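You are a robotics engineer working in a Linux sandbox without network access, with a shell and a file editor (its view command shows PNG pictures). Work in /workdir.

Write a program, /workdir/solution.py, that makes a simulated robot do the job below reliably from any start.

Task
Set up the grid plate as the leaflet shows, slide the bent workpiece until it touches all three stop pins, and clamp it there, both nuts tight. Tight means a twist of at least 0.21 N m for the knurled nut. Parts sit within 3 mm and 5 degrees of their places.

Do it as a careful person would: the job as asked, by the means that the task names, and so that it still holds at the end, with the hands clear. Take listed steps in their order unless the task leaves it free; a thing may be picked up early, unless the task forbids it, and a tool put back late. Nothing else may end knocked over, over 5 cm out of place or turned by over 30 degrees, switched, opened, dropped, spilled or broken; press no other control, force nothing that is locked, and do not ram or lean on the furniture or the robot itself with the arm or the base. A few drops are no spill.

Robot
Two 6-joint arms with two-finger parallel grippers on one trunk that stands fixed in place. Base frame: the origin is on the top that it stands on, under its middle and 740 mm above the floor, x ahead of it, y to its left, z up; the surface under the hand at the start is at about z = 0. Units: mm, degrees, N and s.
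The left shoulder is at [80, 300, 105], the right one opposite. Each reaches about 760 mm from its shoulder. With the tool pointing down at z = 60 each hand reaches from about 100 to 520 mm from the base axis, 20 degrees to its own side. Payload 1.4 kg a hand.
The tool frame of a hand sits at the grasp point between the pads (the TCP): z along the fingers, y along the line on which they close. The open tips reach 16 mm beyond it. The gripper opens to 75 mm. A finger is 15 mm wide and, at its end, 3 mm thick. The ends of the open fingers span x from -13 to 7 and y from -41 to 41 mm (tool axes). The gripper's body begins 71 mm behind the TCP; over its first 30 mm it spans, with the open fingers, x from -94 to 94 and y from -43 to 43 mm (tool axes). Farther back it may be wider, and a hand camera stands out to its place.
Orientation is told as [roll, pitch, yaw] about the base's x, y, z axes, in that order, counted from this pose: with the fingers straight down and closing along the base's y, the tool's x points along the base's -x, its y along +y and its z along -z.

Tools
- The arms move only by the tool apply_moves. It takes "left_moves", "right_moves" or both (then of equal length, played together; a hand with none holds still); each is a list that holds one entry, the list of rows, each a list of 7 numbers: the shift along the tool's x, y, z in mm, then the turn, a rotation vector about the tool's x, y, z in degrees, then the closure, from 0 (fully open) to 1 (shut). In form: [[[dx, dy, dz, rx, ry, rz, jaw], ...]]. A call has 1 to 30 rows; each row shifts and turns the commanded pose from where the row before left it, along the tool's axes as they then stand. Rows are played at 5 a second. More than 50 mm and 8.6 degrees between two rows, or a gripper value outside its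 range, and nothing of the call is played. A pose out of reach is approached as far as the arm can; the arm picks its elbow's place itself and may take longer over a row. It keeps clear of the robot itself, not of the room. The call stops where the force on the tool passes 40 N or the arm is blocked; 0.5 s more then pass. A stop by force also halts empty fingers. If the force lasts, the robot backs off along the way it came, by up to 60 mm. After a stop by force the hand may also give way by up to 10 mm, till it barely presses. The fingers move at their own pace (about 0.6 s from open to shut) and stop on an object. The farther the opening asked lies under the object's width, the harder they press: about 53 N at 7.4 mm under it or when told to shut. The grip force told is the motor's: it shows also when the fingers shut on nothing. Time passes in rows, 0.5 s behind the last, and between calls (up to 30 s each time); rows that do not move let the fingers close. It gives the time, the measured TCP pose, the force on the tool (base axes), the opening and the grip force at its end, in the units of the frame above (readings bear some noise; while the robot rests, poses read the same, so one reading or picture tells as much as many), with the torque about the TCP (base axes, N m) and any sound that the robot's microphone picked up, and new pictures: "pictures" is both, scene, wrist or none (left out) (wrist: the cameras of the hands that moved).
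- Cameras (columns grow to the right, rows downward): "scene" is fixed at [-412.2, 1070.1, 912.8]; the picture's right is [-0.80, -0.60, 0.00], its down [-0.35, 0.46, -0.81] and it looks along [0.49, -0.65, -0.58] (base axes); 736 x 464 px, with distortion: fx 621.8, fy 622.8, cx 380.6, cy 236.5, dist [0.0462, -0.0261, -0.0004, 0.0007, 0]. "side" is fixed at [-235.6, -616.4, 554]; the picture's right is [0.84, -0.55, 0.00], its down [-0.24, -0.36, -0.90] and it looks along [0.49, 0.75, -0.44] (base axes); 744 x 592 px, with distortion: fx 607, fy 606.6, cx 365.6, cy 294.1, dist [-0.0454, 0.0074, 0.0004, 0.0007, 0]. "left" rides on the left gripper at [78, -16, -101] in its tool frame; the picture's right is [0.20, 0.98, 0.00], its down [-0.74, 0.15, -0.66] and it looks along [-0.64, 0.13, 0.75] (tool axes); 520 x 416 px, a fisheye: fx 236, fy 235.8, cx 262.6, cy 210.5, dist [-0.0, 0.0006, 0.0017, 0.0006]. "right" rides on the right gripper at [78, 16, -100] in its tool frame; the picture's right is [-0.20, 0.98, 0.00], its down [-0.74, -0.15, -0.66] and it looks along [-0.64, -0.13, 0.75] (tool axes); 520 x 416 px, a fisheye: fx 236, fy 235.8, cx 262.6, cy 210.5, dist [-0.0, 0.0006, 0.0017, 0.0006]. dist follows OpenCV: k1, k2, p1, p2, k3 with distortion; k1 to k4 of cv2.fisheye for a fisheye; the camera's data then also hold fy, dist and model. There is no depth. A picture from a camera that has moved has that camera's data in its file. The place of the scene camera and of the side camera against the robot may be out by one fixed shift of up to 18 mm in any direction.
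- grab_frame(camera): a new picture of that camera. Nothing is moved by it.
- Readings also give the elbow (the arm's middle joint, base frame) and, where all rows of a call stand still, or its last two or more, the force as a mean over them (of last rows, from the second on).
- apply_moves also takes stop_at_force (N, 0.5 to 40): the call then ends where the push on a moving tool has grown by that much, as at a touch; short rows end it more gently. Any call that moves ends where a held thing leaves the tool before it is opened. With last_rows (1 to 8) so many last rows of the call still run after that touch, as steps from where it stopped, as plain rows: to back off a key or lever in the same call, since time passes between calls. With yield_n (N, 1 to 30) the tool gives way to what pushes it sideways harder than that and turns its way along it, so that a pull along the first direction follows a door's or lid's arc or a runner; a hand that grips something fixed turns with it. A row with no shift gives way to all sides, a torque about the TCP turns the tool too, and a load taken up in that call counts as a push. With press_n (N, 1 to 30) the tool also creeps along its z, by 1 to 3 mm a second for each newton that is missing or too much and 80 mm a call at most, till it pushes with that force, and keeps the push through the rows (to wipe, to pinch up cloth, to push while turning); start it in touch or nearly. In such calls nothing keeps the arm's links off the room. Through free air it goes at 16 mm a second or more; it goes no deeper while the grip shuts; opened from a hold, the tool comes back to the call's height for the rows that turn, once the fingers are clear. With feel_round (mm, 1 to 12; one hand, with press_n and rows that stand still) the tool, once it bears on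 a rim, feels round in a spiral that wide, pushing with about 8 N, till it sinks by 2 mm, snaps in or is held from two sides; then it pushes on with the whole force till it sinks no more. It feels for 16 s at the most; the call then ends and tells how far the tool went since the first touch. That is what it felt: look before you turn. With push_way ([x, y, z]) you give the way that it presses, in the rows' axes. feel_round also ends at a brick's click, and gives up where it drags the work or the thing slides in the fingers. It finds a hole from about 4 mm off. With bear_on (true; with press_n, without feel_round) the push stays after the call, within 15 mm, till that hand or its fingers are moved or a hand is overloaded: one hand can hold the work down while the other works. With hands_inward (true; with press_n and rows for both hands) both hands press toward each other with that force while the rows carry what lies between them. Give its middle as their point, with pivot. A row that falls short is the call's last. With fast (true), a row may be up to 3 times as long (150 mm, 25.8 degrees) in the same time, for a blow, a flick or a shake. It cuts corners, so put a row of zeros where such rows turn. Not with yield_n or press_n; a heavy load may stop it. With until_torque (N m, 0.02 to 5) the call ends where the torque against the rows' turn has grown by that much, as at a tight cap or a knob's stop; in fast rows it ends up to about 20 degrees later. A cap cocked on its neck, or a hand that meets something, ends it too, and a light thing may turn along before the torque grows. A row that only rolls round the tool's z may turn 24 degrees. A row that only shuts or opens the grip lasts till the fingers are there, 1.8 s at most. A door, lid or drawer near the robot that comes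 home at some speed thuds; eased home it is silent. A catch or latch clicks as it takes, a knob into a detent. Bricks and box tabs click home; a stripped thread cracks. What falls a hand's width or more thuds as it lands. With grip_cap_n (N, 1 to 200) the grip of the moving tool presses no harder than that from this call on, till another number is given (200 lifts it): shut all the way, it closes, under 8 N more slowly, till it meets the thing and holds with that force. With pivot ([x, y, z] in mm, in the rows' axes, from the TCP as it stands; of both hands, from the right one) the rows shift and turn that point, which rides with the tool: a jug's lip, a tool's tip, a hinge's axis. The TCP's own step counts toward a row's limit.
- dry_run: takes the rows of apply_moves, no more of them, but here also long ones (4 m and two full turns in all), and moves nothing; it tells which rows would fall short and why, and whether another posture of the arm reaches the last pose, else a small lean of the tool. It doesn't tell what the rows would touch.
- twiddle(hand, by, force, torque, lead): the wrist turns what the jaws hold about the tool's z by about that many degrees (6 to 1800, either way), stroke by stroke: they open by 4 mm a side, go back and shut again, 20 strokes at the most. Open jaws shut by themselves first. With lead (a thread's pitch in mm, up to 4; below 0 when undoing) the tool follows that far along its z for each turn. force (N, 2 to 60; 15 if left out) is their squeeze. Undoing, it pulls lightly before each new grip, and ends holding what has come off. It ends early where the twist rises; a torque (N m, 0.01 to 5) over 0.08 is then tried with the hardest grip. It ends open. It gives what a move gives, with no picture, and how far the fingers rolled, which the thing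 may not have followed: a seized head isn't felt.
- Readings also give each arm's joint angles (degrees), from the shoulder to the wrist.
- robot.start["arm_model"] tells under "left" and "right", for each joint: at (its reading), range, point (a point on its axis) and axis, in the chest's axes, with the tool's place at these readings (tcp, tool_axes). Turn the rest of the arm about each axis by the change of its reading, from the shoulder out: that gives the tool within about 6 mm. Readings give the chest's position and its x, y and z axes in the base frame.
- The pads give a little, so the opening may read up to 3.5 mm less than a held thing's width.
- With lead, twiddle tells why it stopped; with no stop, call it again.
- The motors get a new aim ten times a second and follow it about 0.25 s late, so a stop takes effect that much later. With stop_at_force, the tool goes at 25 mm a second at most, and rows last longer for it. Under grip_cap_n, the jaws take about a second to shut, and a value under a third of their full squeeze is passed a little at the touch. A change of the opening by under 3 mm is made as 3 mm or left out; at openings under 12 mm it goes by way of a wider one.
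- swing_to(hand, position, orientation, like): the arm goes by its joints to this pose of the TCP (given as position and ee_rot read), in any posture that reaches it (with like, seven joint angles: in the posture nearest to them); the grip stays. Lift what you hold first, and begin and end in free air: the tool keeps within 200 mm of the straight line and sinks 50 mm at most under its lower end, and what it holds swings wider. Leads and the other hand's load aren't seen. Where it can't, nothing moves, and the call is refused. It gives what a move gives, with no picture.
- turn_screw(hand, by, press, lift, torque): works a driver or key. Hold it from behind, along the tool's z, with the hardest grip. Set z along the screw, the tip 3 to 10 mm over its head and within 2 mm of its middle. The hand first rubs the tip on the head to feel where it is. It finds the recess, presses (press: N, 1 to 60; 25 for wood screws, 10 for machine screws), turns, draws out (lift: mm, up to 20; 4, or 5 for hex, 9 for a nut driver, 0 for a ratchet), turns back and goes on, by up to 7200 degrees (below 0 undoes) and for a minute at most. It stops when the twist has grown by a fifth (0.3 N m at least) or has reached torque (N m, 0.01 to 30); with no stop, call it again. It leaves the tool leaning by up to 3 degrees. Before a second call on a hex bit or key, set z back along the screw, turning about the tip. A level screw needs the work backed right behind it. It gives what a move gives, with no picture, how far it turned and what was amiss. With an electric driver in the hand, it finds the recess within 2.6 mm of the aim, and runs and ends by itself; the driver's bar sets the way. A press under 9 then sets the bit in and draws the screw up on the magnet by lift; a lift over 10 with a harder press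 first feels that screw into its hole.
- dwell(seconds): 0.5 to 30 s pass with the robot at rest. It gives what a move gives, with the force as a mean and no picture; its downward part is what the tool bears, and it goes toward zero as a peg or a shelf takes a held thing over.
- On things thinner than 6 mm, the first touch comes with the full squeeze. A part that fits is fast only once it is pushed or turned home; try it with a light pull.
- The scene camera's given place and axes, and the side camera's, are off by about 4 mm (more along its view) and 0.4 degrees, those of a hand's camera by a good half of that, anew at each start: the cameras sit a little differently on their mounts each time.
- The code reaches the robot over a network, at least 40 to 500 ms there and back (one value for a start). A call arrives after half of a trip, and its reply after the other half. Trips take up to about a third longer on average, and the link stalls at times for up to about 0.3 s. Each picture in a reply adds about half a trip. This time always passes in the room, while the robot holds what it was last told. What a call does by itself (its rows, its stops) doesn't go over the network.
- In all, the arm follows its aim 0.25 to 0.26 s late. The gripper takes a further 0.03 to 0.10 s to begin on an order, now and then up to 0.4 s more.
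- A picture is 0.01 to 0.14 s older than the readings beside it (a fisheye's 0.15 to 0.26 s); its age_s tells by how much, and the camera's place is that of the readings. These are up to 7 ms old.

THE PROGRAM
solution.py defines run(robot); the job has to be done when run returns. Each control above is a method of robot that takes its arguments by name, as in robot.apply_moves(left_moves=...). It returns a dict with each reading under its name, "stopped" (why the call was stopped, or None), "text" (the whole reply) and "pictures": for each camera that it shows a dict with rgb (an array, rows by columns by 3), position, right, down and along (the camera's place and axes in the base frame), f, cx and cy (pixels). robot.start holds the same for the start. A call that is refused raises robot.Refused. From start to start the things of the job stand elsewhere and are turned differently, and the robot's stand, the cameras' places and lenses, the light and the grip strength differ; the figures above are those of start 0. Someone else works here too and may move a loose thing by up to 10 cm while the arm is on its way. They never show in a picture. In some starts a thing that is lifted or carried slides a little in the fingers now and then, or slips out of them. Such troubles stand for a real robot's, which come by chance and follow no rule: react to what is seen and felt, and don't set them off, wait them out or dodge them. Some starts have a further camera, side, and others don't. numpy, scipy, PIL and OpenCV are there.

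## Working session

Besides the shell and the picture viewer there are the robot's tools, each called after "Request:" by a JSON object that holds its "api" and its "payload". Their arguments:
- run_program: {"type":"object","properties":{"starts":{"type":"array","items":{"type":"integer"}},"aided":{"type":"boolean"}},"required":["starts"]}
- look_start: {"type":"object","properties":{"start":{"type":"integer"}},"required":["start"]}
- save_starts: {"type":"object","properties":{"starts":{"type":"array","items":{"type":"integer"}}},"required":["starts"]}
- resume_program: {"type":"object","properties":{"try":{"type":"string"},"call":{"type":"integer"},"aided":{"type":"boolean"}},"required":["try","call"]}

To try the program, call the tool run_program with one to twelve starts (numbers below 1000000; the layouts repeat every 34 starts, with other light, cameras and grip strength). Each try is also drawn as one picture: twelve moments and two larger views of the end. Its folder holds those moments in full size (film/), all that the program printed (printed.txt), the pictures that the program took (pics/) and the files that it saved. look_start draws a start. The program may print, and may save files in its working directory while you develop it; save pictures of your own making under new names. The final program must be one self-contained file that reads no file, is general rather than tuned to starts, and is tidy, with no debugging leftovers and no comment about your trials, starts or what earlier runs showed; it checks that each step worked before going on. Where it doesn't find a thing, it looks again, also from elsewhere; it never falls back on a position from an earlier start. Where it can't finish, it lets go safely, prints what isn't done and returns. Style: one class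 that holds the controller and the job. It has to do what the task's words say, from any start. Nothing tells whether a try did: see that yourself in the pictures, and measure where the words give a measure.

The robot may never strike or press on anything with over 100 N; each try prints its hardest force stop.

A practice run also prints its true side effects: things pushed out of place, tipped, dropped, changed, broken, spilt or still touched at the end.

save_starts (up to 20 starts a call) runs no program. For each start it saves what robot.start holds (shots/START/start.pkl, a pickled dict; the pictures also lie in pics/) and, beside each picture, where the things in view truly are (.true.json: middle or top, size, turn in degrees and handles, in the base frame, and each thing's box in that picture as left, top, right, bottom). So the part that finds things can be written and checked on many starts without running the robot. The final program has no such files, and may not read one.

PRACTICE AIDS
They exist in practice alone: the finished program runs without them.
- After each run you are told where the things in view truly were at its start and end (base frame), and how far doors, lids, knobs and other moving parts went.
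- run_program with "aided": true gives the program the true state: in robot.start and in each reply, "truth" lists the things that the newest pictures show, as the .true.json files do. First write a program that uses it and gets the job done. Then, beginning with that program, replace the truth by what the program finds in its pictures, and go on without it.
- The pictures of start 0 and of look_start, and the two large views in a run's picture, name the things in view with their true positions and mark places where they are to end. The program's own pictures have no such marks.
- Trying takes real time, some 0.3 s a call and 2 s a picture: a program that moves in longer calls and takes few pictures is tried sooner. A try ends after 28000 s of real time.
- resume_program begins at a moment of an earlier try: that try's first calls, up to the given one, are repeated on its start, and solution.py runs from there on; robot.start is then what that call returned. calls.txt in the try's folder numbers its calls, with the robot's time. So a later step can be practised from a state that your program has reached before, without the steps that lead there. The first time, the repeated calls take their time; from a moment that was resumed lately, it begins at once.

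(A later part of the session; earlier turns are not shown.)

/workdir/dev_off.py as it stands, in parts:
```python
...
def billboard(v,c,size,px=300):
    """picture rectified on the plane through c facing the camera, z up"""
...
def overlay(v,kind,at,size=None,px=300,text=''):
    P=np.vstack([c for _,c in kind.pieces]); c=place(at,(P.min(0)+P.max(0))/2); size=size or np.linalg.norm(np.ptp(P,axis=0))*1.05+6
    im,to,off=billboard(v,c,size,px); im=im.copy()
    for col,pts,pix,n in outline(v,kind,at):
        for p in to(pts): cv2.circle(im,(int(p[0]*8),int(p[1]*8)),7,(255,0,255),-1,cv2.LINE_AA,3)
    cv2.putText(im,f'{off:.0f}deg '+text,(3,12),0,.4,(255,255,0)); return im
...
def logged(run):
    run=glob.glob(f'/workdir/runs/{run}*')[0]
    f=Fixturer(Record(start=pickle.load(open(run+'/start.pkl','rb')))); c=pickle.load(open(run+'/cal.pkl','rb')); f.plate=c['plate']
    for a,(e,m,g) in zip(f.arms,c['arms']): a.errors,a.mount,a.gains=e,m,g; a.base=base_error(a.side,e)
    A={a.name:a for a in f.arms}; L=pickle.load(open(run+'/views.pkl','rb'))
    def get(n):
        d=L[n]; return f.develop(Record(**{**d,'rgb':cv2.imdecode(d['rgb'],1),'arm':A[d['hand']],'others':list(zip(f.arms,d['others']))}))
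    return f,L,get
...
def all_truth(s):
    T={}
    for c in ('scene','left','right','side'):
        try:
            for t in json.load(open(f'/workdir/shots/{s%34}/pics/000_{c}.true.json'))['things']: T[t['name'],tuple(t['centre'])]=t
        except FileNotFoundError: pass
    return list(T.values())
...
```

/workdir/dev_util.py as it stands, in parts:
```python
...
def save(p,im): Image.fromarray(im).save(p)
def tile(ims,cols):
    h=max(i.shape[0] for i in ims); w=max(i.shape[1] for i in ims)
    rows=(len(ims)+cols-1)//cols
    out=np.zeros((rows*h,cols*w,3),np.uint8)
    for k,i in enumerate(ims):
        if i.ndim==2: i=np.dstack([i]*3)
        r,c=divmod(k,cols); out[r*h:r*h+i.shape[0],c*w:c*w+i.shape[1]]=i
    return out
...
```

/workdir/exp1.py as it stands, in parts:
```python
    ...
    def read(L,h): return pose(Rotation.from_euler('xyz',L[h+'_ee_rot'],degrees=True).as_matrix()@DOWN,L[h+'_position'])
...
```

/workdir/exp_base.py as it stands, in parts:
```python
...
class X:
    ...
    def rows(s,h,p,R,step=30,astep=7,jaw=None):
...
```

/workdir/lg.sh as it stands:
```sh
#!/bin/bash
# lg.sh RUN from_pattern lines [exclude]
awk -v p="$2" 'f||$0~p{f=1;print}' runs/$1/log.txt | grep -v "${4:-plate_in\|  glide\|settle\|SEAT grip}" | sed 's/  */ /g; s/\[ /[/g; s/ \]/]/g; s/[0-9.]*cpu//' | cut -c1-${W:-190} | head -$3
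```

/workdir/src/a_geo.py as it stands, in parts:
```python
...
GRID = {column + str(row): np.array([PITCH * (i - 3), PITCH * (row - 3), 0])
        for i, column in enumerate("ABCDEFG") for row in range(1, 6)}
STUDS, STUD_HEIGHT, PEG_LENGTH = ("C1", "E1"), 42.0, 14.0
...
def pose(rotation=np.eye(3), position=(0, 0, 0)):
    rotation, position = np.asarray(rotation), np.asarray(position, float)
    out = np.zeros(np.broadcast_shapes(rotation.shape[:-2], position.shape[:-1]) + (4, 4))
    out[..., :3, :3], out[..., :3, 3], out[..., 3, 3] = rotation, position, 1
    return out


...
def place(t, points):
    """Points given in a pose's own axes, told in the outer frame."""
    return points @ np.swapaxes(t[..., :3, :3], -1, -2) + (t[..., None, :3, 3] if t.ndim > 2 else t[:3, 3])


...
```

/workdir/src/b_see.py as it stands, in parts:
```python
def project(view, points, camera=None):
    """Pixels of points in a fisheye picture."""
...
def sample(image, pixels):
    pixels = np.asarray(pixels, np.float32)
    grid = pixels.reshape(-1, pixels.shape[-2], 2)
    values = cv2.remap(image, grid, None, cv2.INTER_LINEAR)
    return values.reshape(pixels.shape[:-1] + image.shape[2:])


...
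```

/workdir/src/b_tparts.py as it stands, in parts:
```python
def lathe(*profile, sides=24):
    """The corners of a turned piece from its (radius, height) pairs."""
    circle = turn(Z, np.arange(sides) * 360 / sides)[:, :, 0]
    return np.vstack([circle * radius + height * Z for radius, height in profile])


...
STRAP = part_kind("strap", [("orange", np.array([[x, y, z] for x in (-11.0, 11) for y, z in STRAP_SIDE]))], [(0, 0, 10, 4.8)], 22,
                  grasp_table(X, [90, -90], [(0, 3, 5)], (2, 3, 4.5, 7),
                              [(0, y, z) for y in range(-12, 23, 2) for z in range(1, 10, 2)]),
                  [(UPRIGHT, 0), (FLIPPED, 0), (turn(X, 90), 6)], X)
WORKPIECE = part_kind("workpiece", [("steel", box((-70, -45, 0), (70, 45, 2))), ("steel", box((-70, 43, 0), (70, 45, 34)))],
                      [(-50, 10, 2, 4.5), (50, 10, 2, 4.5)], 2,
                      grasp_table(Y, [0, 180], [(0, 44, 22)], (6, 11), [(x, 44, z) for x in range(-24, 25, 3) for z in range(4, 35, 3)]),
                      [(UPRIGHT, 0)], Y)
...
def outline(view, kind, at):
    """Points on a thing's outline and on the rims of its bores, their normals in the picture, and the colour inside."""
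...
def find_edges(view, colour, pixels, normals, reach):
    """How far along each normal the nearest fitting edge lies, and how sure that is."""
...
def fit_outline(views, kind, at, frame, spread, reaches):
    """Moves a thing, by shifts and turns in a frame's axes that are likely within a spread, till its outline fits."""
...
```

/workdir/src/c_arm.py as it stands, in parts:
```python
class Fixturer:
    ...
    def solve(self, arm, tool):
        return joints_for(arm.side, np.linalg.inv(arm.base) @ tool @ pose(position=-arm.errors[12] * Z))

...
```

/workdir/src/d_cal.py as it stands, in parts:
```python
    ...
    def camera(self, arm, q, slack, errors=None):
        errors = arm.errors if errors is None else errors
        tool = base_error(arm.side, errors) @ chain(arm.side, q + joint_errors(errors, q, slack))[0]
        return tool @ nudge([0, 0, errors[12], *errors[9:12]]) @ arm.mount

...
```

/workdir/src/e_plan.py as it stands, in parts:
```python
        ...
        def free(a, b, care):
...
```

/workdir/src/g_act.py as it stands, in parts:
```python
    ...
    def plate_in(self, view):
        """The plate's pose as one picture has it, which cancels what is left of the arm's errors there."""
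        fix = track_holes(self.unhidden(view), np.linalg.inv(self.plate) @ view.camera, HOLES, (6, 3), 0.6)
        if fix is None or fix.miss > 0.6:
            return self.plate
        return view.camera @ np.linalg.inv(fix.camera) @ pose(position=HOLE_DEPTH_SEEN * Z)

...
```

```bash
cd /workdir && cat show.py && sed -n 1,200p dev_off.py | head -90; grep -n "sleeve" runs/020_start10/log.txt | grep "put \|grasp" | head; grep -n "put C1\|put E1" runs/020_start1[02]/log.txt
```

```text
"""show.py run 61 62f ... : crops round the fitted part (or 'f' full picture) of logged views"""
exec(open('/workdir/dev_off.py').read())
KIND={k.name:k for k in (PAD,PIN,SLEEVE,NUT,STRAP,WORKPIECE)}
run=glob.glob(f'/workdir/runs/{sys.argv[1]}*')[0]; L=pickle.load(open(run+'/views.pkl','rb')); ims=[]
for a in sys.argv[2:]:
    n=int(a.rstrip('fc')); d=L[n]; rgb=bright(cv2.imdecode(d['rgb'],1)); v=Record(rgb=rgb,lens=d['lens'],free=np.ones(rgb.shape[:2],bool))
    c,h=np.array([262,170.]),75
    if d['fits']:
        name,a0,a1,q,v.camera=d['fits'][-1]; P=project(v,place(a1,KIND[name].corners)); c=(P.min(0)+P.max(0))/2; h=np.ptp(P,axis=0).max()*.6+22
    if a[-1]=='f': c,h=np.array([262,208.]),240
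    if a[-1]=='c': c,h=np.array([262,170.]),90
    S=400; k=S/2/h; im=cv2.warpAffine(rgb,np.array([[k,0,S/2-k*c[0]],[0,k,S/2-k*c[1]]]),(S,S),flags=cv2.INTER_CUBIC)
    for name,a0,a1,q,v.camera in d['fits'][-1:]:
        for _,_,pix,_ in outline(v,KIND[name],a1):
            for p in (pix-c)*k+S/2: cv2.circle(im,(int(p[0]*8),int(p[1]*8)),7,(255,0,255),-1,cv2.LINE_AA,3)
    cv2.putText(im,f"v{n} {d['hand']} {d['t']:.0f}s "+(f'q{q:.2f}' if d['fits'] else ''),(3,12),0,.45,(255,255,0)); ims.append(im)
save('/workdir/tmp/a.png',tile(ims,min(4,len(ims))))
import pickle,glob,time,sys,json
from dev_util import save,tile,truth
def source(): return ''.join(open(f).read() for f in sorted(glob.glob('/workdir/src/[a-y]_*.py')))
exec(source())
np.set_printoptions(suppress=True,linewidth=180,precision=2)
def offline(run,name='survey.pkl'):
    f=Fixturer(Record(start=pickle.load(open(f'runs/{run}/start.pkl','rb')))); return f,views_of(f,run,name)
def views_of(f,run,name):
    A={a.name:a for a in f.arms}
    return [Record(**{**d,'arm':A[d['hand']],'others':list(zip(f.arms,d['others']))}) for d in pickle.load(open(f'runs/{run}/{name}','rb'))]
def bright(im): 
    im=im.astype(np.float32); return (255*np.clip(im/np.percentile(im,99.5),0,1)**.7).astype(np.uint8)
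def loaded(run,name='views.pkl'):
    f,V=offline(run,name); c=pickle.load(open(f'runs/{run}/cal.pkl','rb')); f.plate=c['plate']
    for a,(e,m,g) in zip(f.arms,c['arms']): a.errors,a.mount,a.gains=e,m,g; a.base=base_error(a.side,e)
    return f,V
def billboard(v,c,size,px=300):
    """picture rectified on the plane through c facing the camera, z up"""
    d=unit(c-v.camera[:3,3]); r=unit(np.cross(d,Z)) if abs(d[2])<.97 else unit(np.cross(d,X)); u=np.cross(r,d); a=np.linspace(-.5,.5,px)*size
    uv=project(v,c+a[None,:,None]*r-a[:,None,None]*u).astype(np.float32)
    im=cv2.remap((v.rgb*v.arm.gains).astype(np.float32),uv,None,cv2.INTER_CUBIC)
    def to(P):
        w=P-v.camera[:3,3]; w=v.camera[:3,3]+w*(((c-v.camera[:3,3])@d)/(w@d))[...,None]-c
        return np.stack([(w@r/size+.5)*(px-1),(.5-w@u/size)*(px-1)],-1)
    return (255*np.clip(im/max(60,np.percentile(im,99.5)),0,1)**.65).astype(np.uint8),to,np.degrees(np.arccos(-d[2]))

def calibrated(run,name='survey.pkl'):
    f,V=offline(run,name)
    for a in f.arms: f.learn_camera(a,[v for v in V if v.arm is a][:6])
    left=[f.develop(v) for v in V]
    for _ in range(2): left=[v for v in left if not f.sight_plate(v)]
    for v in V: v.camera=f.camera(v.arm,v.q,v.slack)
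    return f,V
def overlay(v,kind,at,size=None,px=300,text=''):
    P=np.vstack([c for _,c in kind.pieces]); c=place(at,(P.min(0)+P.max(0))/2); size=size or np.linalg.norm(np.ptp(P,axis=0))*1.05+6
    im,to,off=billboard(v,c,size,px); im=im.copy()
    for col,pts,pix,n in outline(v,kind,at):
        for p in to(pts): cv2.circle(im,(int(p[0]*8),int(p[1]*8)),7,(255,0,255),-1,cv2.LINE_AA,3)
    cv2.putText(im,f'{off:.0f}deg '+text,(3,12),0,.4,(255,255,0)); return im
SHORT={'rest pad':'pad','stop pin':'pin','spacer sleeve':'sleeve','knurled nut':'nut','clamp strap':'strap','bent steel workpiece':'workpiece'}
KIND={k.name:k for k in (PAD,PIN,SLEEVE,NUT,STRAP,WORKPIECE)}
def logged(run):
    run=glob.glob(f'/workdir/runs/{run}*')[0]
    f=Fixturer(Record(start=pickle.load(open(run+'/start.pkl','rb')))); c=pickle.load(open(run+'/cal.pkl','rb')); f.plate=c['plate']
    for a,(e,m,g) in zip(f.arms,c['arms']): a.errors,a.mount,a.gains=e,m,g; a.base=base_error(a.side,e)
    A={a.name:a for a in f.arms}; L=pickle.load(open(run+'/views.pkl','rb'))
    def get(n):
        d=L[n]; return f.develop(Record(**{**d,'rgb':cv2.imdecode(d['rgb'],1),'arm':A[d['hand']],'others':list(zip(f.arms,d['others']))}))
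    return f,L,get
def cached(run):
    import os
    p=f'/workdir/runs/{run}/cal.pkl'
    if not os.path.exists(p):
        f,V=calibrated(run); pickle.dump(dict(plate=f.plate,arms=[(a.errors,a.mount,a.gains) for a in f.arms]),open(p,'wb'))
    f,V=loaded(run,'survey.pkl'); return f,[f.develop(v) for v in V]
def all_truth(s):
    T={}
    for c in ('scene','left','right','side'):
        try:
            for t in json.load(open(f'/workdir/shots/{s%34}/pics/000_{c}.true.json'))['things']: T[t['name'],tuple(t['centre'])]=t
        except FileNotFoundError: pass
    return list(T.values())
def draw_map(f):
    im=np.zeros((*f.clear.shape,3),np.uint8); im[f.clear]=(0,60,0); im[~f.clear]=(70,70,70)
    for s,c in zip(f.furniture[::-1],[(255,255,0),(200,80,80),(80,80,255),(255,255,255)]): im[gap(s,CELLS+12*Z)<0]=c
    for p in f.parts:
        for s in part_solids(p): im[np.min([gap(s,CELLS+z*Z) for z in range(1,60,6)],0)<1]=(255,0,255)
    return im.transpose(1,0,2)[::-1,::-1]
def judge(found,s):
    out=[]; T=[t for t in all_truth(s) if t['name'] in SHORT]; used=set()
    for t in T:
        c=[(np.linalg.norm(place(g.at,(g.kind.corners.min(0)+g.kind.corners.max(0))/2)-t['centre']),k) for k,g in enumerate(found) if g.kind.name==SHORT[t['name']]]
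        d,k=min(c,default=(999,0))
        if d>22: out.append(f"MISS:{SHORT[t['name']]}{t['centre']}"); continue
        g=found[k]; used.add(k); tilt=np.degrees(np.arccos(np.clip(g.at[2,2],-1,1))); dy=(heading(g.at[:3,0])-t['yaw']+180)%360-180
        out.append(f"{g.kind.name[:3]} {g.score:.2f}/{d:.0f}"+(f" TILT{tilt:.0f}vs{t['tilt']}" if abs(tilt-t['tilt'])>15 else '')+(f' YAW{dy:.0f}' if g.kind.closing is not None and abs(dy)>15 else ''))
    return ' '.join(out)+' || '+' '.join(f"{g.kind.name[:3]} {g.score:.2f}@{middle(g)[0]:.0f},{middle(g)[1]:.0f}" for k,g in enumerate(found) if k not in used)
def stocked(run,n=None):
    f,L,get=logged(run); t0=[k for k,d in enumerate(L) if d['fits']][0]
    f.take_stock([get(k) for k in range(n or t0)]); return f,L,get
runs/020_start10/log.txt:336:999s #450 put C1 grip [-7.1  0.3 17.5]
runs/020_start10/log.txt:363:1068s #481 put E1 grip [ 3.   0.1 22.1]
runs/020_start10/log.txt:392:1132s #514 put C1 grip [-4.3 -0.1 17.5]
runs/020_start10/log.txt:415:1178s #541 put E1 grip [ 1.2 -0.5 20. ]
runs/020_start10/log.txt:439:1234s #567 put C1 grip [-1.6  0.5 24.3]
runs/020_start10/log.txt:459:1292s #595 put E1 grip [ 1.7  0.2 24.2]
runs/020_start12/log.txt:200:599s #267 put C1 grip [ 2.5 -0.3 22.8]
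runs/020_start12/log.txt:219:628s #285 put E1 grip [ 2.3 -0.2 20.5]
runs/020_start12/log.txt:377:1012s #469 put C1 grip [ 1.   0.6 19.9]
runs/020_start12/log.txt:408:1079s #506 put E1 grip [ 1.   0.5 20. ]
runs/020_start12/log.txt:432:1128s #530 put C1 grip [-1.1  0.2 25.6]
runs/020_start12/log.txt:478:1246s #589 put E1 grip [-0.7  0.3 23.9]
```

```bash
cd /workdir && cat > tmp/v1.py <<'E'
exec(open('dev_off.py').read())
f,L,get=logged('020_start12')
ims=[]
for n in (63,64,65,66,67):
    v=get(n); P=f.plate_in(v)
    for nm in STUDS:
        c=place(P,GRID[nm]+30*Z); d=np.linalg.norm(c-v.camera[:3,3])
        if d<190 and sample(v.free.view(np.uint8),project(v,c[None]))[0]:
            im,to,off=billboard(v,c,44,400); im=im.copy()
            for p in to(place(P,GRID[nm]+lathe((4,42),(4,37.5),sides=12))): cv2.circle(im,(int(p[0]*8),int(p[1]*8)),7,(255,0,255),-1,cv2.LINE_AA,3)
            cv2.putText(im,f'v{n} {nm} {d:.0f} {off:.0f}',(3,12),0,.45,(255,255,0)); ims.append(im)
ims=ims[:4]
for n in (73,74,76,86):
    v=get(n); name,a0,a1,q,cam=L[n]['fits'][-1]; v.camera=cam
    im=overlay(v,STRAP,a1,80,400,f'v{n}'); ims.append(im)
save('tmp/a.png',tile(ims,4))
E
python tmp/v1.py
```

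```text
(no output)
```

View /workdir/tmp/a.png

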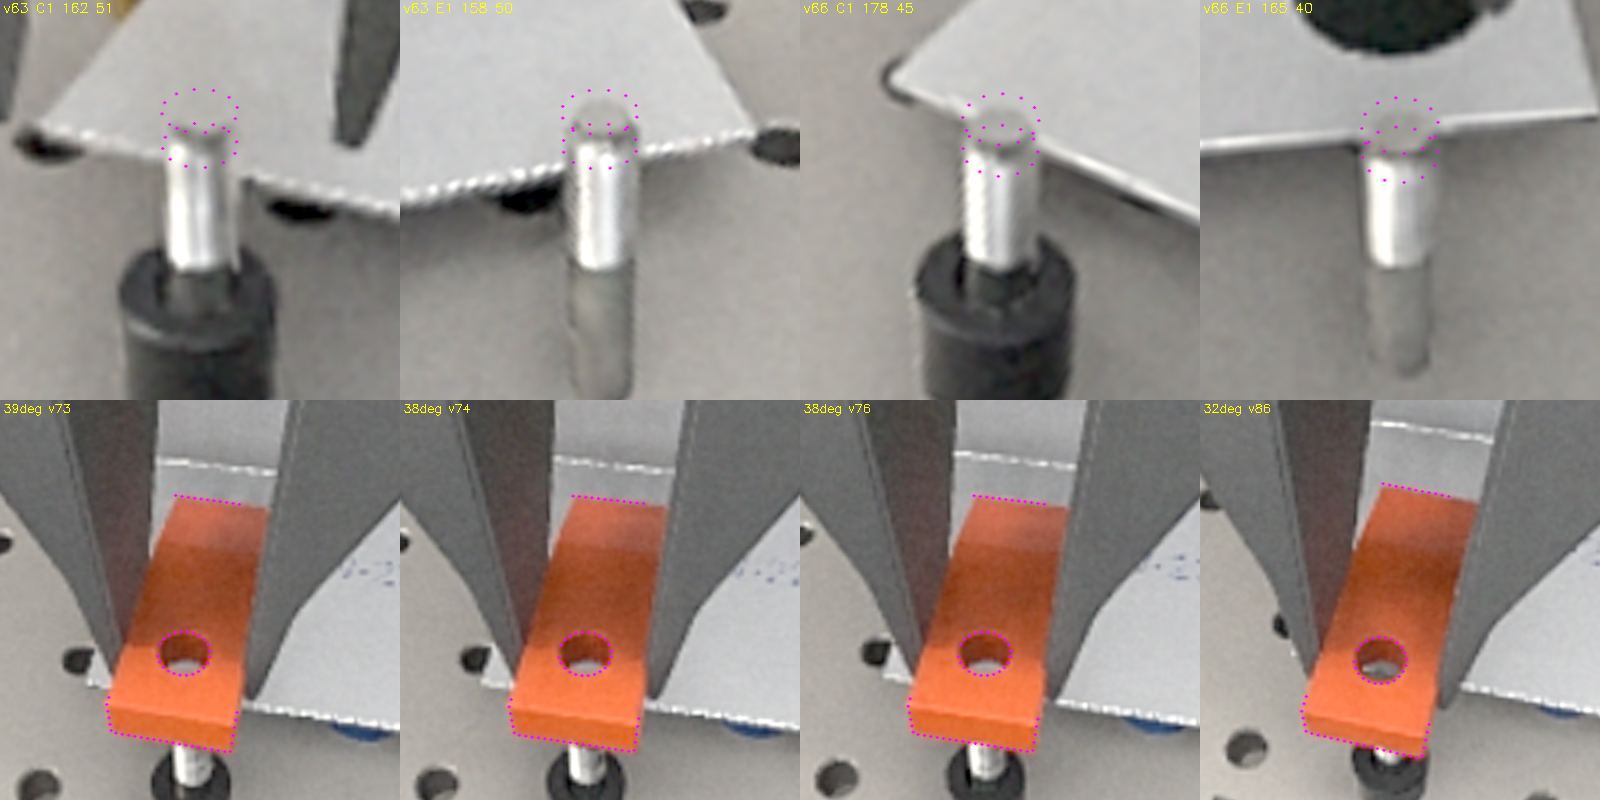

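```bash
cd /workdir && cat > tmp/v2.py <<'E'
exec(open('dev_off.py').read())
for s in (12,10):
  for t in all_truth(s):
    if t['name'] in ('clamp strap','spacer sleeve','knurled nut','stop pin','rest pad','bent steel workpiece'): print({k:v for k,v in t.items() if k!='box'})
  break
E
python tmp/v2.py; grep -h "identify" runs/020_start*/log.txt | sed 's/.*identify \[[0-9, ]*\] //; s/|.*//' | awk '{gsub(/[\[\]]/," "); if($2>0.6){n[$1]++; s[$1]+=$5; q[$1]+=$5*$5}} END{for(k in n) print k,n[k],s[k]/n[k],sqrt(q[k]/n[k]-(s[k]/n[k])^2)}'; grep -h "fit v.* strap" runs/020_start*/log.txt | awk '{gsub(/[\[\]]/," "); if($NF<8) print $0}' | cut -c1-120 | head -30
```

```text
{'name': 'rest pad', 'centre': [270.0, 220.0, 23.0], 'size': [26.0, 26.0, 29.0], 'yaw': 45.0, 'tilt': 0, 'foot_top_z': [8.0, 37.0]}
{'name': 'rest pad', 'centre': [166.0, 338.0, 15.0], 'size': [26.0, 26.0, 29.0], 'yaw': 168.0, 'tilt': 0, 'foot_top_z': [0.0, 29.0]}
{'name': 'rest pad', 'centre': [283.0, 624.0, 15.0], 'size': [26.0, 26.0, 29.0], 'yaw': -137.0, 'tilt': 0, 'foot_top_z': [0.0, 29.0]}
{'name': 'stop pin', 'centre': [113.0, 456.0, 28.0], 'size': [16.0, 16.0, 56.0], 'yaw': -12.0, 'tilt': 0, 'foot_top_z': [0.0, 56.0]}
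{'name': 'stop pin', 'centre': [440.0, 595.0, 28.0], 'size': [16.0, 16.0, 56.0], 'yaw': 59.0, 'tilt': 0, 'foot_top_z': [0.0, 56.0]}
{'name': 'stop pin', 'centre': [134.0, 205.0, 8.0], 'size': [16.0, 16.0, 56.0], 'yaw': 66.0, 'tilt': 90, 'foot_top_z': [-3.0, 19.0]}
{'name': 'bent steel workpiece', 'centre': [449.0, -74.0, 17.0], 'size': [140.0, 90.0, 34.0], 'yaw': -95.0, 'tilt': 0, 'foot_top_z': [0.0, 34.0]}
{'name': 'spacer sleeve', 'centre': [340.0, -151.0, 9.0], 'size': [19.0, 18.0, 17.0], 'yaw': -159.0, 'tilt': 0, 'foot_top_z': [0.0, 17.0]}
{'name': 'clamp strap', 'centre': [100.0, 39.0, 5.0], 'size': [22.0, 59.0, 10.0], 'yaw': 9.0, 'tilt': 0, 'foot_top_z': [0.0, 10.0]}
{'name': 'spacer sleeve', 'centre': [472.0, 237.0, 9.0], 'size': [19.0, 18.0, 17.0], 'yaw': -117.0, 'tilt': 0, 'foot_top_z': [0.0, 17.0]}
{'name': 'clamp strap', 'centre': [182.0, -274.0, 5.0], 'size': [22.0, 59.0, 10.0], 'yaw': -152.0, 'tilt': 0, 'foot_top_z': [0.0, 10.0]}
{'name': 'knurled nut', 'centre': [196.0, -49.0, 9.0], 'size': [30.0, 30.0, 17.0], 'yaw': -168.0, 'tilt': 0, 'foot_top_z': [0.0, 17.0]}
{'name': 'knurled nut', 'centre': [102.0, -76.0, 9.0], 'size': [30.0, 30.0, 17.0], 'yaw': -44.0, 'tilt': 0, 'foot_top_z': [0.0, 17.0]}
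nut 11 11.6818 2.40636
workpiece 5 2.14 1.84889
pad 36 19.7722 4.23436
strap 51 2.60196 1.15121
pin 20 27.105 13.2776
sleeve 9 8.91111 1.05982
1101s #494   fit v109 strap q=1.00  -0.2  0.5 -0.1  0.  -0.2  0.1 -0.2  at   198.8 -182.7    4.4 
1143s #521   fit v113 strap q=0.99   0.4  0.2  0.4  0.2 -0.1  0.2 -0.1  at  275.3 -92.8   3.8 
643s #293   fit v69 strap q=1.00  -1.5 -0.9 -0.4 -0.4  0.2  0.1 -0.1  at   180.3 -273.     3.8 
675s #310   fit v72 strap q=1.00   1.3 -0.2 -1.1  0.2 -0.1 -0.2 -0.1  at  300.1 -60.8   2.8 
981s #451   fit v85 strap q=0.88   0.6 -1.1 -1.2  0.1  0.2 -0.  -0.1  at  159.9 475.8   2.6 
1026s #476   fit v89 strap q=1.00   0.2 -0.2 -0.5  0.  -0.2 -0.3 -0.1  at  100.4  37.3   2.2 
1058s #493   fit v92 strap q=0.87  -0.5 -0.4 -0.9  0.1  0.3 -0.2 -0.1  at  158.6 478.4   2.7 
604s #275   fit v63 strap q=0.87  -0.1  0.4 -1.1 -0.3 -0.2 -0.1 -0.1  at  157.9 197.3   2.7 
655s #296   fit v67 strap q=1.00   1.5 -4.5  2.  -0.6  0.2  0.1 -0.2  at    65.8 -126.8    5.  
```

```bash
cd /workdir && cat > tmp/v1.py <<'E'
exec(open('dev_off.py').read())
ims=[]
for run,ns in (('020_start12',(78,79,80,81,83,88,68,91)),):
  f,L,get=logged(run)
  for n in ns:
    v=get(n); F=[x for x in L[n]['fits']]
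    if not F:
        F=L[n-1]['fits']
    name,a0,a1,q,cam=max([x for x in F if x[2][2,2]>.9],key=lambda x:x[3])
    fit=fit_outline([v],STRAP,a1,pose(position=place(a1,STRAP.middle)),[4,4,4,.7,.7,4],(7,5,3,2,2))
    ims.append(overlay(v,STRAP,fit.at,72,400,f'v{n} z{fit.at[2,3]:.1f} b{fit.change[6]:.2f}'))
save('tmp/a.png',tile(ims,4))
E
python tmp/v1.py
```

```text
(no output)
```

View /workdir/tmp/a.png

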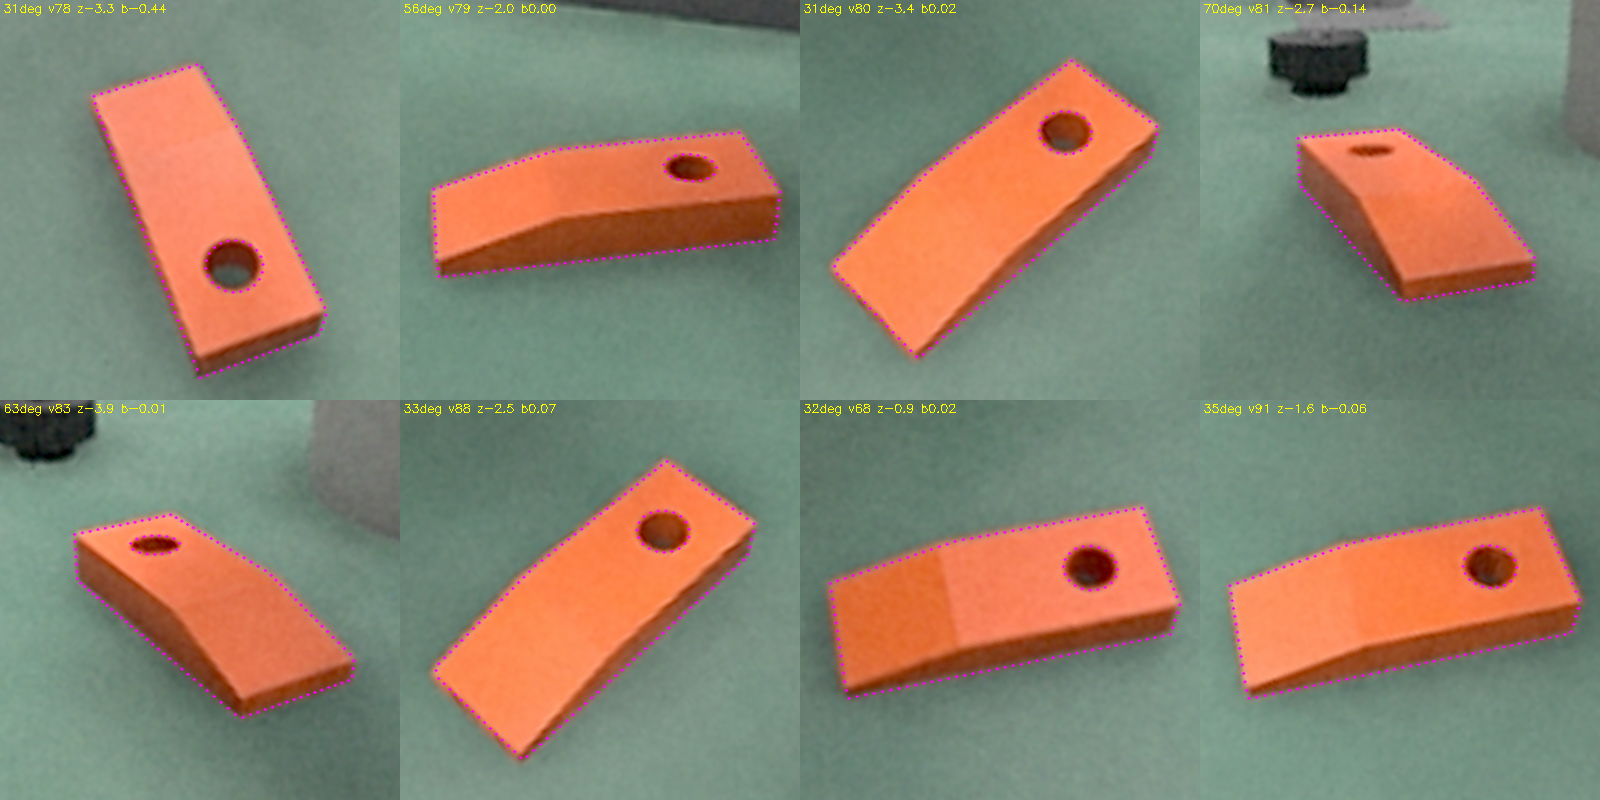

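```bash
cd /workdir && cat > t_shape.py <<'E'
exec(open('dev_off.py').read())
names=['halfw','back','nose','top','noseh','kink','hole','bias']
H=np.zeros((8,8)); g=np.zeros(8); per=[]
for run in sorted(glob.glob('runs/020_start*'))+sorted(glob.glob('runs/019_start*')):
    f,L,get=logged(run[5:]+'/' [:0]) if 0 else logged(run[5:]+'')
    if glob.glob(f'/workdir/runs/{run[5:]}*')[0].split('/')[-1]!=run[5:]: continue
    for n,d in enumerate(L):
        F=[x for x in d['fits'] if x[0]=='strap' and x[3]>.8 and x[2][2,2]>.99 and abs(x[2][2,3])<6]
        if not F: continue
        v=get(n); _,_,at,q,v.camera=max(F,key=lambda x:x[3])
        frame=pose(position=place(at,STRAP.middle)); rows=[];m=[];w=[]
        for colour,pts,pix,nor in outline(v,STRAP,at):
            off,sure=find_edges(v,colour,pix,nor,2); p=place(np.linalg.inv(at),pts); x,y,z=p.T; o=0*x
            if colour:
                wk=np.clip((y-22)/24,0,1); topz=10-6*wk; up=z/topz
                D=[np.c_[x/11,o,o],np.c_[o,np.clip((22-y)/35,0,1)*-1,o],np.c_[o,wk,o],np.c_[o,o,up*(1-wk)],np.c_[o,o,up*wk],np.c_[o,up*np.where(y>22,1-wk,0),o],np.c_[o,o,o]]
            else: D=[np.c_[o,o,o]]*3+[np.c_[o,o,o+1]]+[np.c_[o,o,o]]*2+[np.c_[x/4.8,y/4.8,o]]
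            moves=np.concatenate([np.broadcast_to(np.eye(3)[:,None],(3,len(pts),3)),np.radians(np.cross(np.eye(3)[:,None],pts-frame[:3,3])),np.array(D)@at[:3,:3].T])
            s=((project(v,pts+.1*moves)-pix)*nor).sum(-1).T/.1; b=np.full(len(pts),1. if colour else -1.)
            rows.append(np.c_[s[:,:6],b,s[:,6:],b]); m.append(off); w.append(sure*(np.abs(off)<1.2)/.35**2/3)
        A=np.vstack(rows); m=np.concatenate(m); w=np.concatenate(w)
        N=A.T@(A*w[:,None]); r=A.T@(w*m); sp=np.array([9,9,1.3,.5,.5,9,.1]); N[:7,:7]+=np.diag(sp**-2.); r[2]+=(.3-at[2,3])/1.3**2
        K=np.linalg.solve(N[:7,:7],np.c_[N[:7,7:],r[:7]]); H+=N[7:,7:]-N[7:,:7]@K[:,:-1]; g+=r[7:]-N[7:,:7]@K[:,-1]; per.append(run)
print(len(per))
for prior in (np.array([1,1,1,1,1,2,1,1.]),np.array([.01,1,1,.01,1,2,1,1.])):
    C=np.linalg.inv(H+np.diag(prior**-2)); print(dict(zip(names,(C@g).round(2))),np.sqrt(np.diag(C)).round(2))
E
python t_shape.py
```

```text
53
{'halfw': np.float64(-0.41), 'back': np.float64(-0.33), 'nose': np.float64(-0.81), 'top': np.float64(-0.25), 'noseh': np.float64(-0.01), 'kink': np.float64(2.18), 'hole': np.float64(-0.01), 'bias': np.float64(0.13)} [0.05 0.05 0.09 0.06 0.08 0.27 0.05 0.07]
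{'halfw': np.float64(-0.02), 'back': np.float64(0.03), 'nose': np.float64(-0.32), 'top': np.float64(-0.0), 'noseh': np.float64(0.21), 'kink': np.float64(2.3), 'hole': np.float64(-0.39), 'bias': np.float64(-0.38)} [0.01 0.03 0.07 0.01 0.07 0.27 0.03 0.03]
```

```bash
cd /workdir && ./lg.sh 020_start1 "installed workpiece" 36 "NOTHING"; echo; ./lg.sh 020_start6 "installed workpiece" 32 "NOTHING"; sed -n 600,625p runs/020_start12/calls.txt | cut -c1-100
```

```text
556s #251 === installed workpiece D3
556s #251 plan workpiece left cost 5.7 stop None [288.6 273.1 36.4] axis [0. -0. 1.] toolz [-0. 0. -1.] q [4. 4. 25. -27. 0. 87.] 
564s #253 fit v60 workpiece q=0.83 [-4.3 1.3 -4.2 0. -1.2 -0.1 -0.6] at [284.3 274.5 33.2]
567s #256 settle True [-0.1 -0.3 0.1]
570s #257 grasp True w 1.8 [-1. 44. 32.2]
572s #258 glide [-0. -1.9 0.2] F [-3. -2.3 -1.9] w 1.8
574s #259 glide [-5.5 -1.2 -0.1] F [-3.8 -1.1 -1.7] w 1.8
588s #266 plate_in [-0.9 -0.4 1.5 -0.5 -0.1 -0.2]
588s #266 fit v61 workpiece q=0.80 [1.1 -0.8 2.7 -0.3 -2. 1.1 -0.3] at [293.9 283.7 39.]
588s #266 offset 61 [0.8 1. 2.7 2. -0.3 1.1]
588s #266 gaps [-0.99, 1.97, -0.11]
588s #266 plan workpiece left cost 5.5 stop None [294.3 282.8 36.4] axis [-0. 0. 1.] toolz [0. -0. -1.] q [-11. 6. 24. -29. -0. -77.] 
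592s #268 fit v62 workpiece q=0.95 [1.1 -0.5 0.6 0.4 0.6 -0.2 0.1] at [295.3 282.3 38.]
595s #270 settle True [0.1 -0.1 0.7]
597s #271 grasp True w 1.8 [-1.5 -44. 27.5]
598s #272 glide [-0.8 -1.7 -0.1] F [2.5 -3.7 1.7] w 1.8
599s #273 glide [-2.9 -1.9 0.1] F [-4.1 -2.6 -1.1] w 1.8
610s #280 plate_in [-1.4 -0.5 1.4 -0.7 0.6 0.4]
610s #280 fit v63 workpiece q=0.81 [-1.8 0.2 -1.4 0. -1.5 0.6 -0.1] at [294.1 284.1 38.8]
610s #280 offset 63 [-0.2 -1.7 -1.5 1.5 -0. 0.6]
610s #280 gaps [-1.05, 1.49, -0.07]
610s #280 plan workpiece left cost 5.5 stop None [294.5 282.9 36.3] axis [-0. 0. 1.] toolz [0. -0. -1.] q [-11. 6. 24. -30. -0. -78.] 
612s #282 fit v64 workpiece q=0.89 [1.4 -0.8 1.1 0.1 0.5 0. 0.1] at [295.9 282.2 38.4]
615s #285 settle True [0.1 0.2 0.8]
617s #286 grasp True w 1.8 [-2.4 -44. 27.9]
618s #287 glide [-0.8 -2.3 0.1] F [-3. -1.8 -1.8] w 1.8
620s #288 glide [-3.3 -2.4 -0.2] F [-5.1 -1. -1.1] w 1.8
630s #295 plate_in [-0.2 -0.3 1.2 -0.5 0.2 0.1]
630s #295 fit v65 workpiece q=0.80 [-1.4 0.8 -1.6 0.2 -1.3 0.8 -0.2] at [294.1 283. 38.9]
630s #295 offset 65 [-0.9 -1.4 -1.6 1.3 0.1 0.8]
630s #295 gaps [-1.05, 2.05, -0.21]
630s #295 plan workpiece left cost 5.5 stop None [294.2 282.8 36.6] axis [-0. 0. 1.] toolz [0. -0. -1.] q [-11. 6. 23. -29. -0. -77.] 
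632s #297 fit v66 workpiece q=0.91 [1.2 -0.6 0.2 0.1 0.4 0. 0.2] at [295.4 282.2 37.7]
635s #299 settle True [0.6 0.4 0.9]
637s #300 grasp True w 1.8 [-1.6 -44. 27.4]
638s #301 glide [-1. -1.4 0.1] F [-2.4 -2.2 0.9] w 1.8

446s #201 === installed workpiece D3
446s #201 plan workpiece left cost 5.8 stop None [285.5 223.6 36.4] axis [0. 0. 1.] toolz [-0. -0. -1.] q [-6. 7. 21. -27. -0. 97.] 
449s #203 fit v49 workpiece q=0.82 [-5.1 0.2 -4.8 0.1 -2. -0.1 -0.3] at [280.4 223.8 32.6]
454s #207 settle False [0.1 0.2 -0.6]
457s #208 grasp True w 1.7 [0.4 44. 32.1]
459s #209 glide [0.6 -2.6 0.1] F [-3.6 -1.5 -0.5] w 1.7
462s #210 glide [-8. -1.5 -0.9] F [-5.4 -1.6 -0.6] w 1.7
474s #217 plate_in [0.5 0.4 0.5 -0.2 -0.2 -0.1]
474s #217 fit v50 workpiece q=0.77 [2.3 -1.2 2.7 0.5 -2.1 -0.3 0.] at [291.6 231.9 37.5]
474s #217 offset 50 [1.3 2.2 2.8 2.1 0.5 -0.3]
474s #217 gaps [0.02, 2.48, 2.98]
474s #217 plan workpiece left cost 5.3 stop None [291.2 232.3 36.] axis [-0. -0. 1.] toolz [0. 0. -1.] q [-20. 11. 17. -28. 0. -70.] 
483s #220 fit v51 workpiece q=0.94 [1.6 -0.5 0.1 -0.2 0.1 0.1 0.2] at [292.8 231.7 37.1]
486s #222 settle True [0.2 -0. 0.3]
488s #223 grasp True w 1.7 [-2. -44. 27.2]
489s #224 glide [-0.1 -3.3 0.2] F [-2.2 -0.7 -0.1] w 1.7
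490s #225 glide [-3.4 -2.6 0.4] F [-4.4 0.8 -1.6] w 1.7
502s #232 plate_in [-0.2 0.6 0.8 -0.1 0.1 0.]
502s #232 fit v52 workpiece q=0.79 [-0.1 0.3 -0.7 0. -0.9 0.5 -0.1] at [294.8 232.8 38.1]
502s #232 offset 52 [-0.3 -0.1 -0.7 0.9 0. 0.5]
502s #232 gaps [-0.57, 0.07, -0.74]
506s #234 identify [53] sleeve 0.75 [448.2 95.6 9.3] t0 y0 | sleeve 0.54 [448. 95.8 10.1] t90 y123 
506s #234 plan sleeve left cost 9.9 stop None [448.2 95.5 0.8] axis [-0. 0. 1.] toolz [-0. -0.1 -1.] q [-18. 43. -19. -24. -8. 93.] 
516s #236 fit v54 sleeve q=0.96 [-0.9 -0.8 1.9 0. -0.2 0. 0.1] at [447.3 94.7 11.2]
520s #238 settle True [0.2 -0.1 0.2]
521s #239 grasp True w 17.8 [-2.3 0. 19.6]
523s #240 glide [-0.9 0.5 -6.3] F [-1.8 0.4 -2.4] w 17.8
523s #240 plan sleeve held left cost 3.6 stop C1 [226.7 269.9 22.] axis [0. 0. 1.] toolz [-0.1 0. -1.] q [-6. 3. 33. -28. -1. 6.] 
528s #242 fit v55 sleeve q=0.83 [0.2 -0.3 0.7 0.2 -0.7 0. 0.3] at [224.4 270.6 88.4]
528s #242 plate_in [0.2 -0.7 0.1 -0.3 -0.2 -0.1]
530s #243 glide [1.1 -0.8 -0.5] F [0.8 -0.3 2.2] w 17.8
531s #244 settle True [-0.4 -0.1 0.7]
600 1276.0 s apply_moves
601 1277.8 s apply_moves
602 1286.0 s apply_moves
603 1287.1 s apply_moves
604 1288.3 s apply_moves
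605 1292.5 s apply_moves
606 1294.0 s apply_moves
607 1303.4 s apply_moves
608 1304.6 s apply_moves
609 1305.9 s apply_moves
610 1310.1 s apply_moves
611 1311.9 s apply_moves
612 1322.1 s apply_moves
613 1323.3 s apply_moves
614 1324.6 s apply_moves
615 1328.8 s apply_moves
616 1330.1 s apply_moves
617 1339.1 s apply_moves
618 1340.3 s apply_moves
619 1341.5 s apply_moves
620 1345.7 s apply_moves
621 1347.5 s apply_moves
622 1357.7 s apply_moves
623 1358.8 s apply_moves
624 1360.2 s apply_moves
625 1364.4 s apply_moves
```

```bash
cd /workdir && python show.py 020_start1/ 2>/dev/null; ls runs | grep 020; grep -n "fit v.*workpiece" runs/020_start1/log.txt | tail -14 | cut -c1-130
```

```text
020_start1
020_start10
020_start12
020_start2
020_start25
020_start6
188:534s #236   fit v57 workpiece q=0.81 [-2.3 -2.7  0.6 -0.8  0.2 -3.2  0.1] at [488.    1.9   1.9]
193:547s #244   fit v58 workpiece q=0.77 [-0.4  0.4 -0.2  0.2 -0.  -0.3 -0.1] at [288.1 273.   94.4]
200:556s #251   fit v59 workpiece q=0.94 [ 1.3 -2.  -0.6  0.1  0.1  0.4  0.1] at [289.3 273.7  38.1]
205:564s #253   fit v60 workpiece q=0.83 [-4.3  1.3 -4.2  0.  -1.2 -0.1 -0.6] at [284.3 274.5  33.2]
211:588s #266   fit v61 workpiece q=0.80 [ 1.1 -0.8  2.7 -0.3 -2.   1.1 -0.3] at [293.9 283.7  39. ]
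215:592s #268   fit v62 workpiece q=0.95 [ 1.1 -0.5  0.6  0.4  0.6 -0.2  0.1] at [295.3 282.3  38. ]
221:610s #280   fit v63 workpiece q=0.81 [-1.8  0.2 -1.4  0.  -1.5  0.6 -0.1] at [294.1 284.1  38.8]
225:612s #282   fit v64 workpiece q=0.89 [ 1.4 -0.8  1.1  0.1  0.5  0.   0.1] at [295.9 282.2  38.4]
231:630s #295   fit v65 workpiece q=0.80 [-1.4  0.8 -1.6  0.2 -1.3  0.8 -0.2] at [294.1 283.   38.9]
235:632s #297   fit v66 workpiece q=0.91 [ 1.2 -0.6  0.2  0.1  0.4  0.   0.2] at [295.4 282.2  37.7]
241:650s #309   fit v67 workpiece q=0.80 [-1.1 -0.2 -0.9  0.3 -1.8  0.8 -0.2] at [294.3 283.3  39.1]
245:653s #311   fit v68 workpiece q=0.92 [ 1.8 -0.5  0.3  0.1  0.4  0.   0.1] at [296.4 282.5  37.8]
251:671s #324   fit v69 workpiece q=0.81 [-0.7 -0.4 -1.6  0.  -1.3  1.  -0.1] at [294.5 283.8  38.7]
```

```bash
cd /workdir && sed -i "s|run=glob.glob(f'/workdir/runs/{run}\*')\[0\]|run=sorted(glob.glob(f'/workdir/runs/{run}*'))[0]|" dev_off.py && sed -i "s|run=glob.glob(f'/workdir/runs/{sys.argv\[1\]}\*')\[0\]|run=sorted(glob.glob(f'/workdir/runs/{sys.argv[1]}*'))[0]|" show.py && cat > tmp/v1.py <<'E'
exec(open('dev_off.py').read())
ims=[]
f,L,get=logged('020_start1')
for n in (56,59,60,61,62,63):
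    v=get(n); F=[x for x in L[n]['fits'] if x[0]=='workpiece']
    if not F: continue
    name,a0,a1,q,v.camera=max(F,key=lambda x:x[3])
    ims.append(overlay(v,WORKPIECE,a1,185,600,f'v{n}'))
save('tmp/a.png',tile(ims,3))
E
python tmp/v1.py
```

```text
(no output)
```

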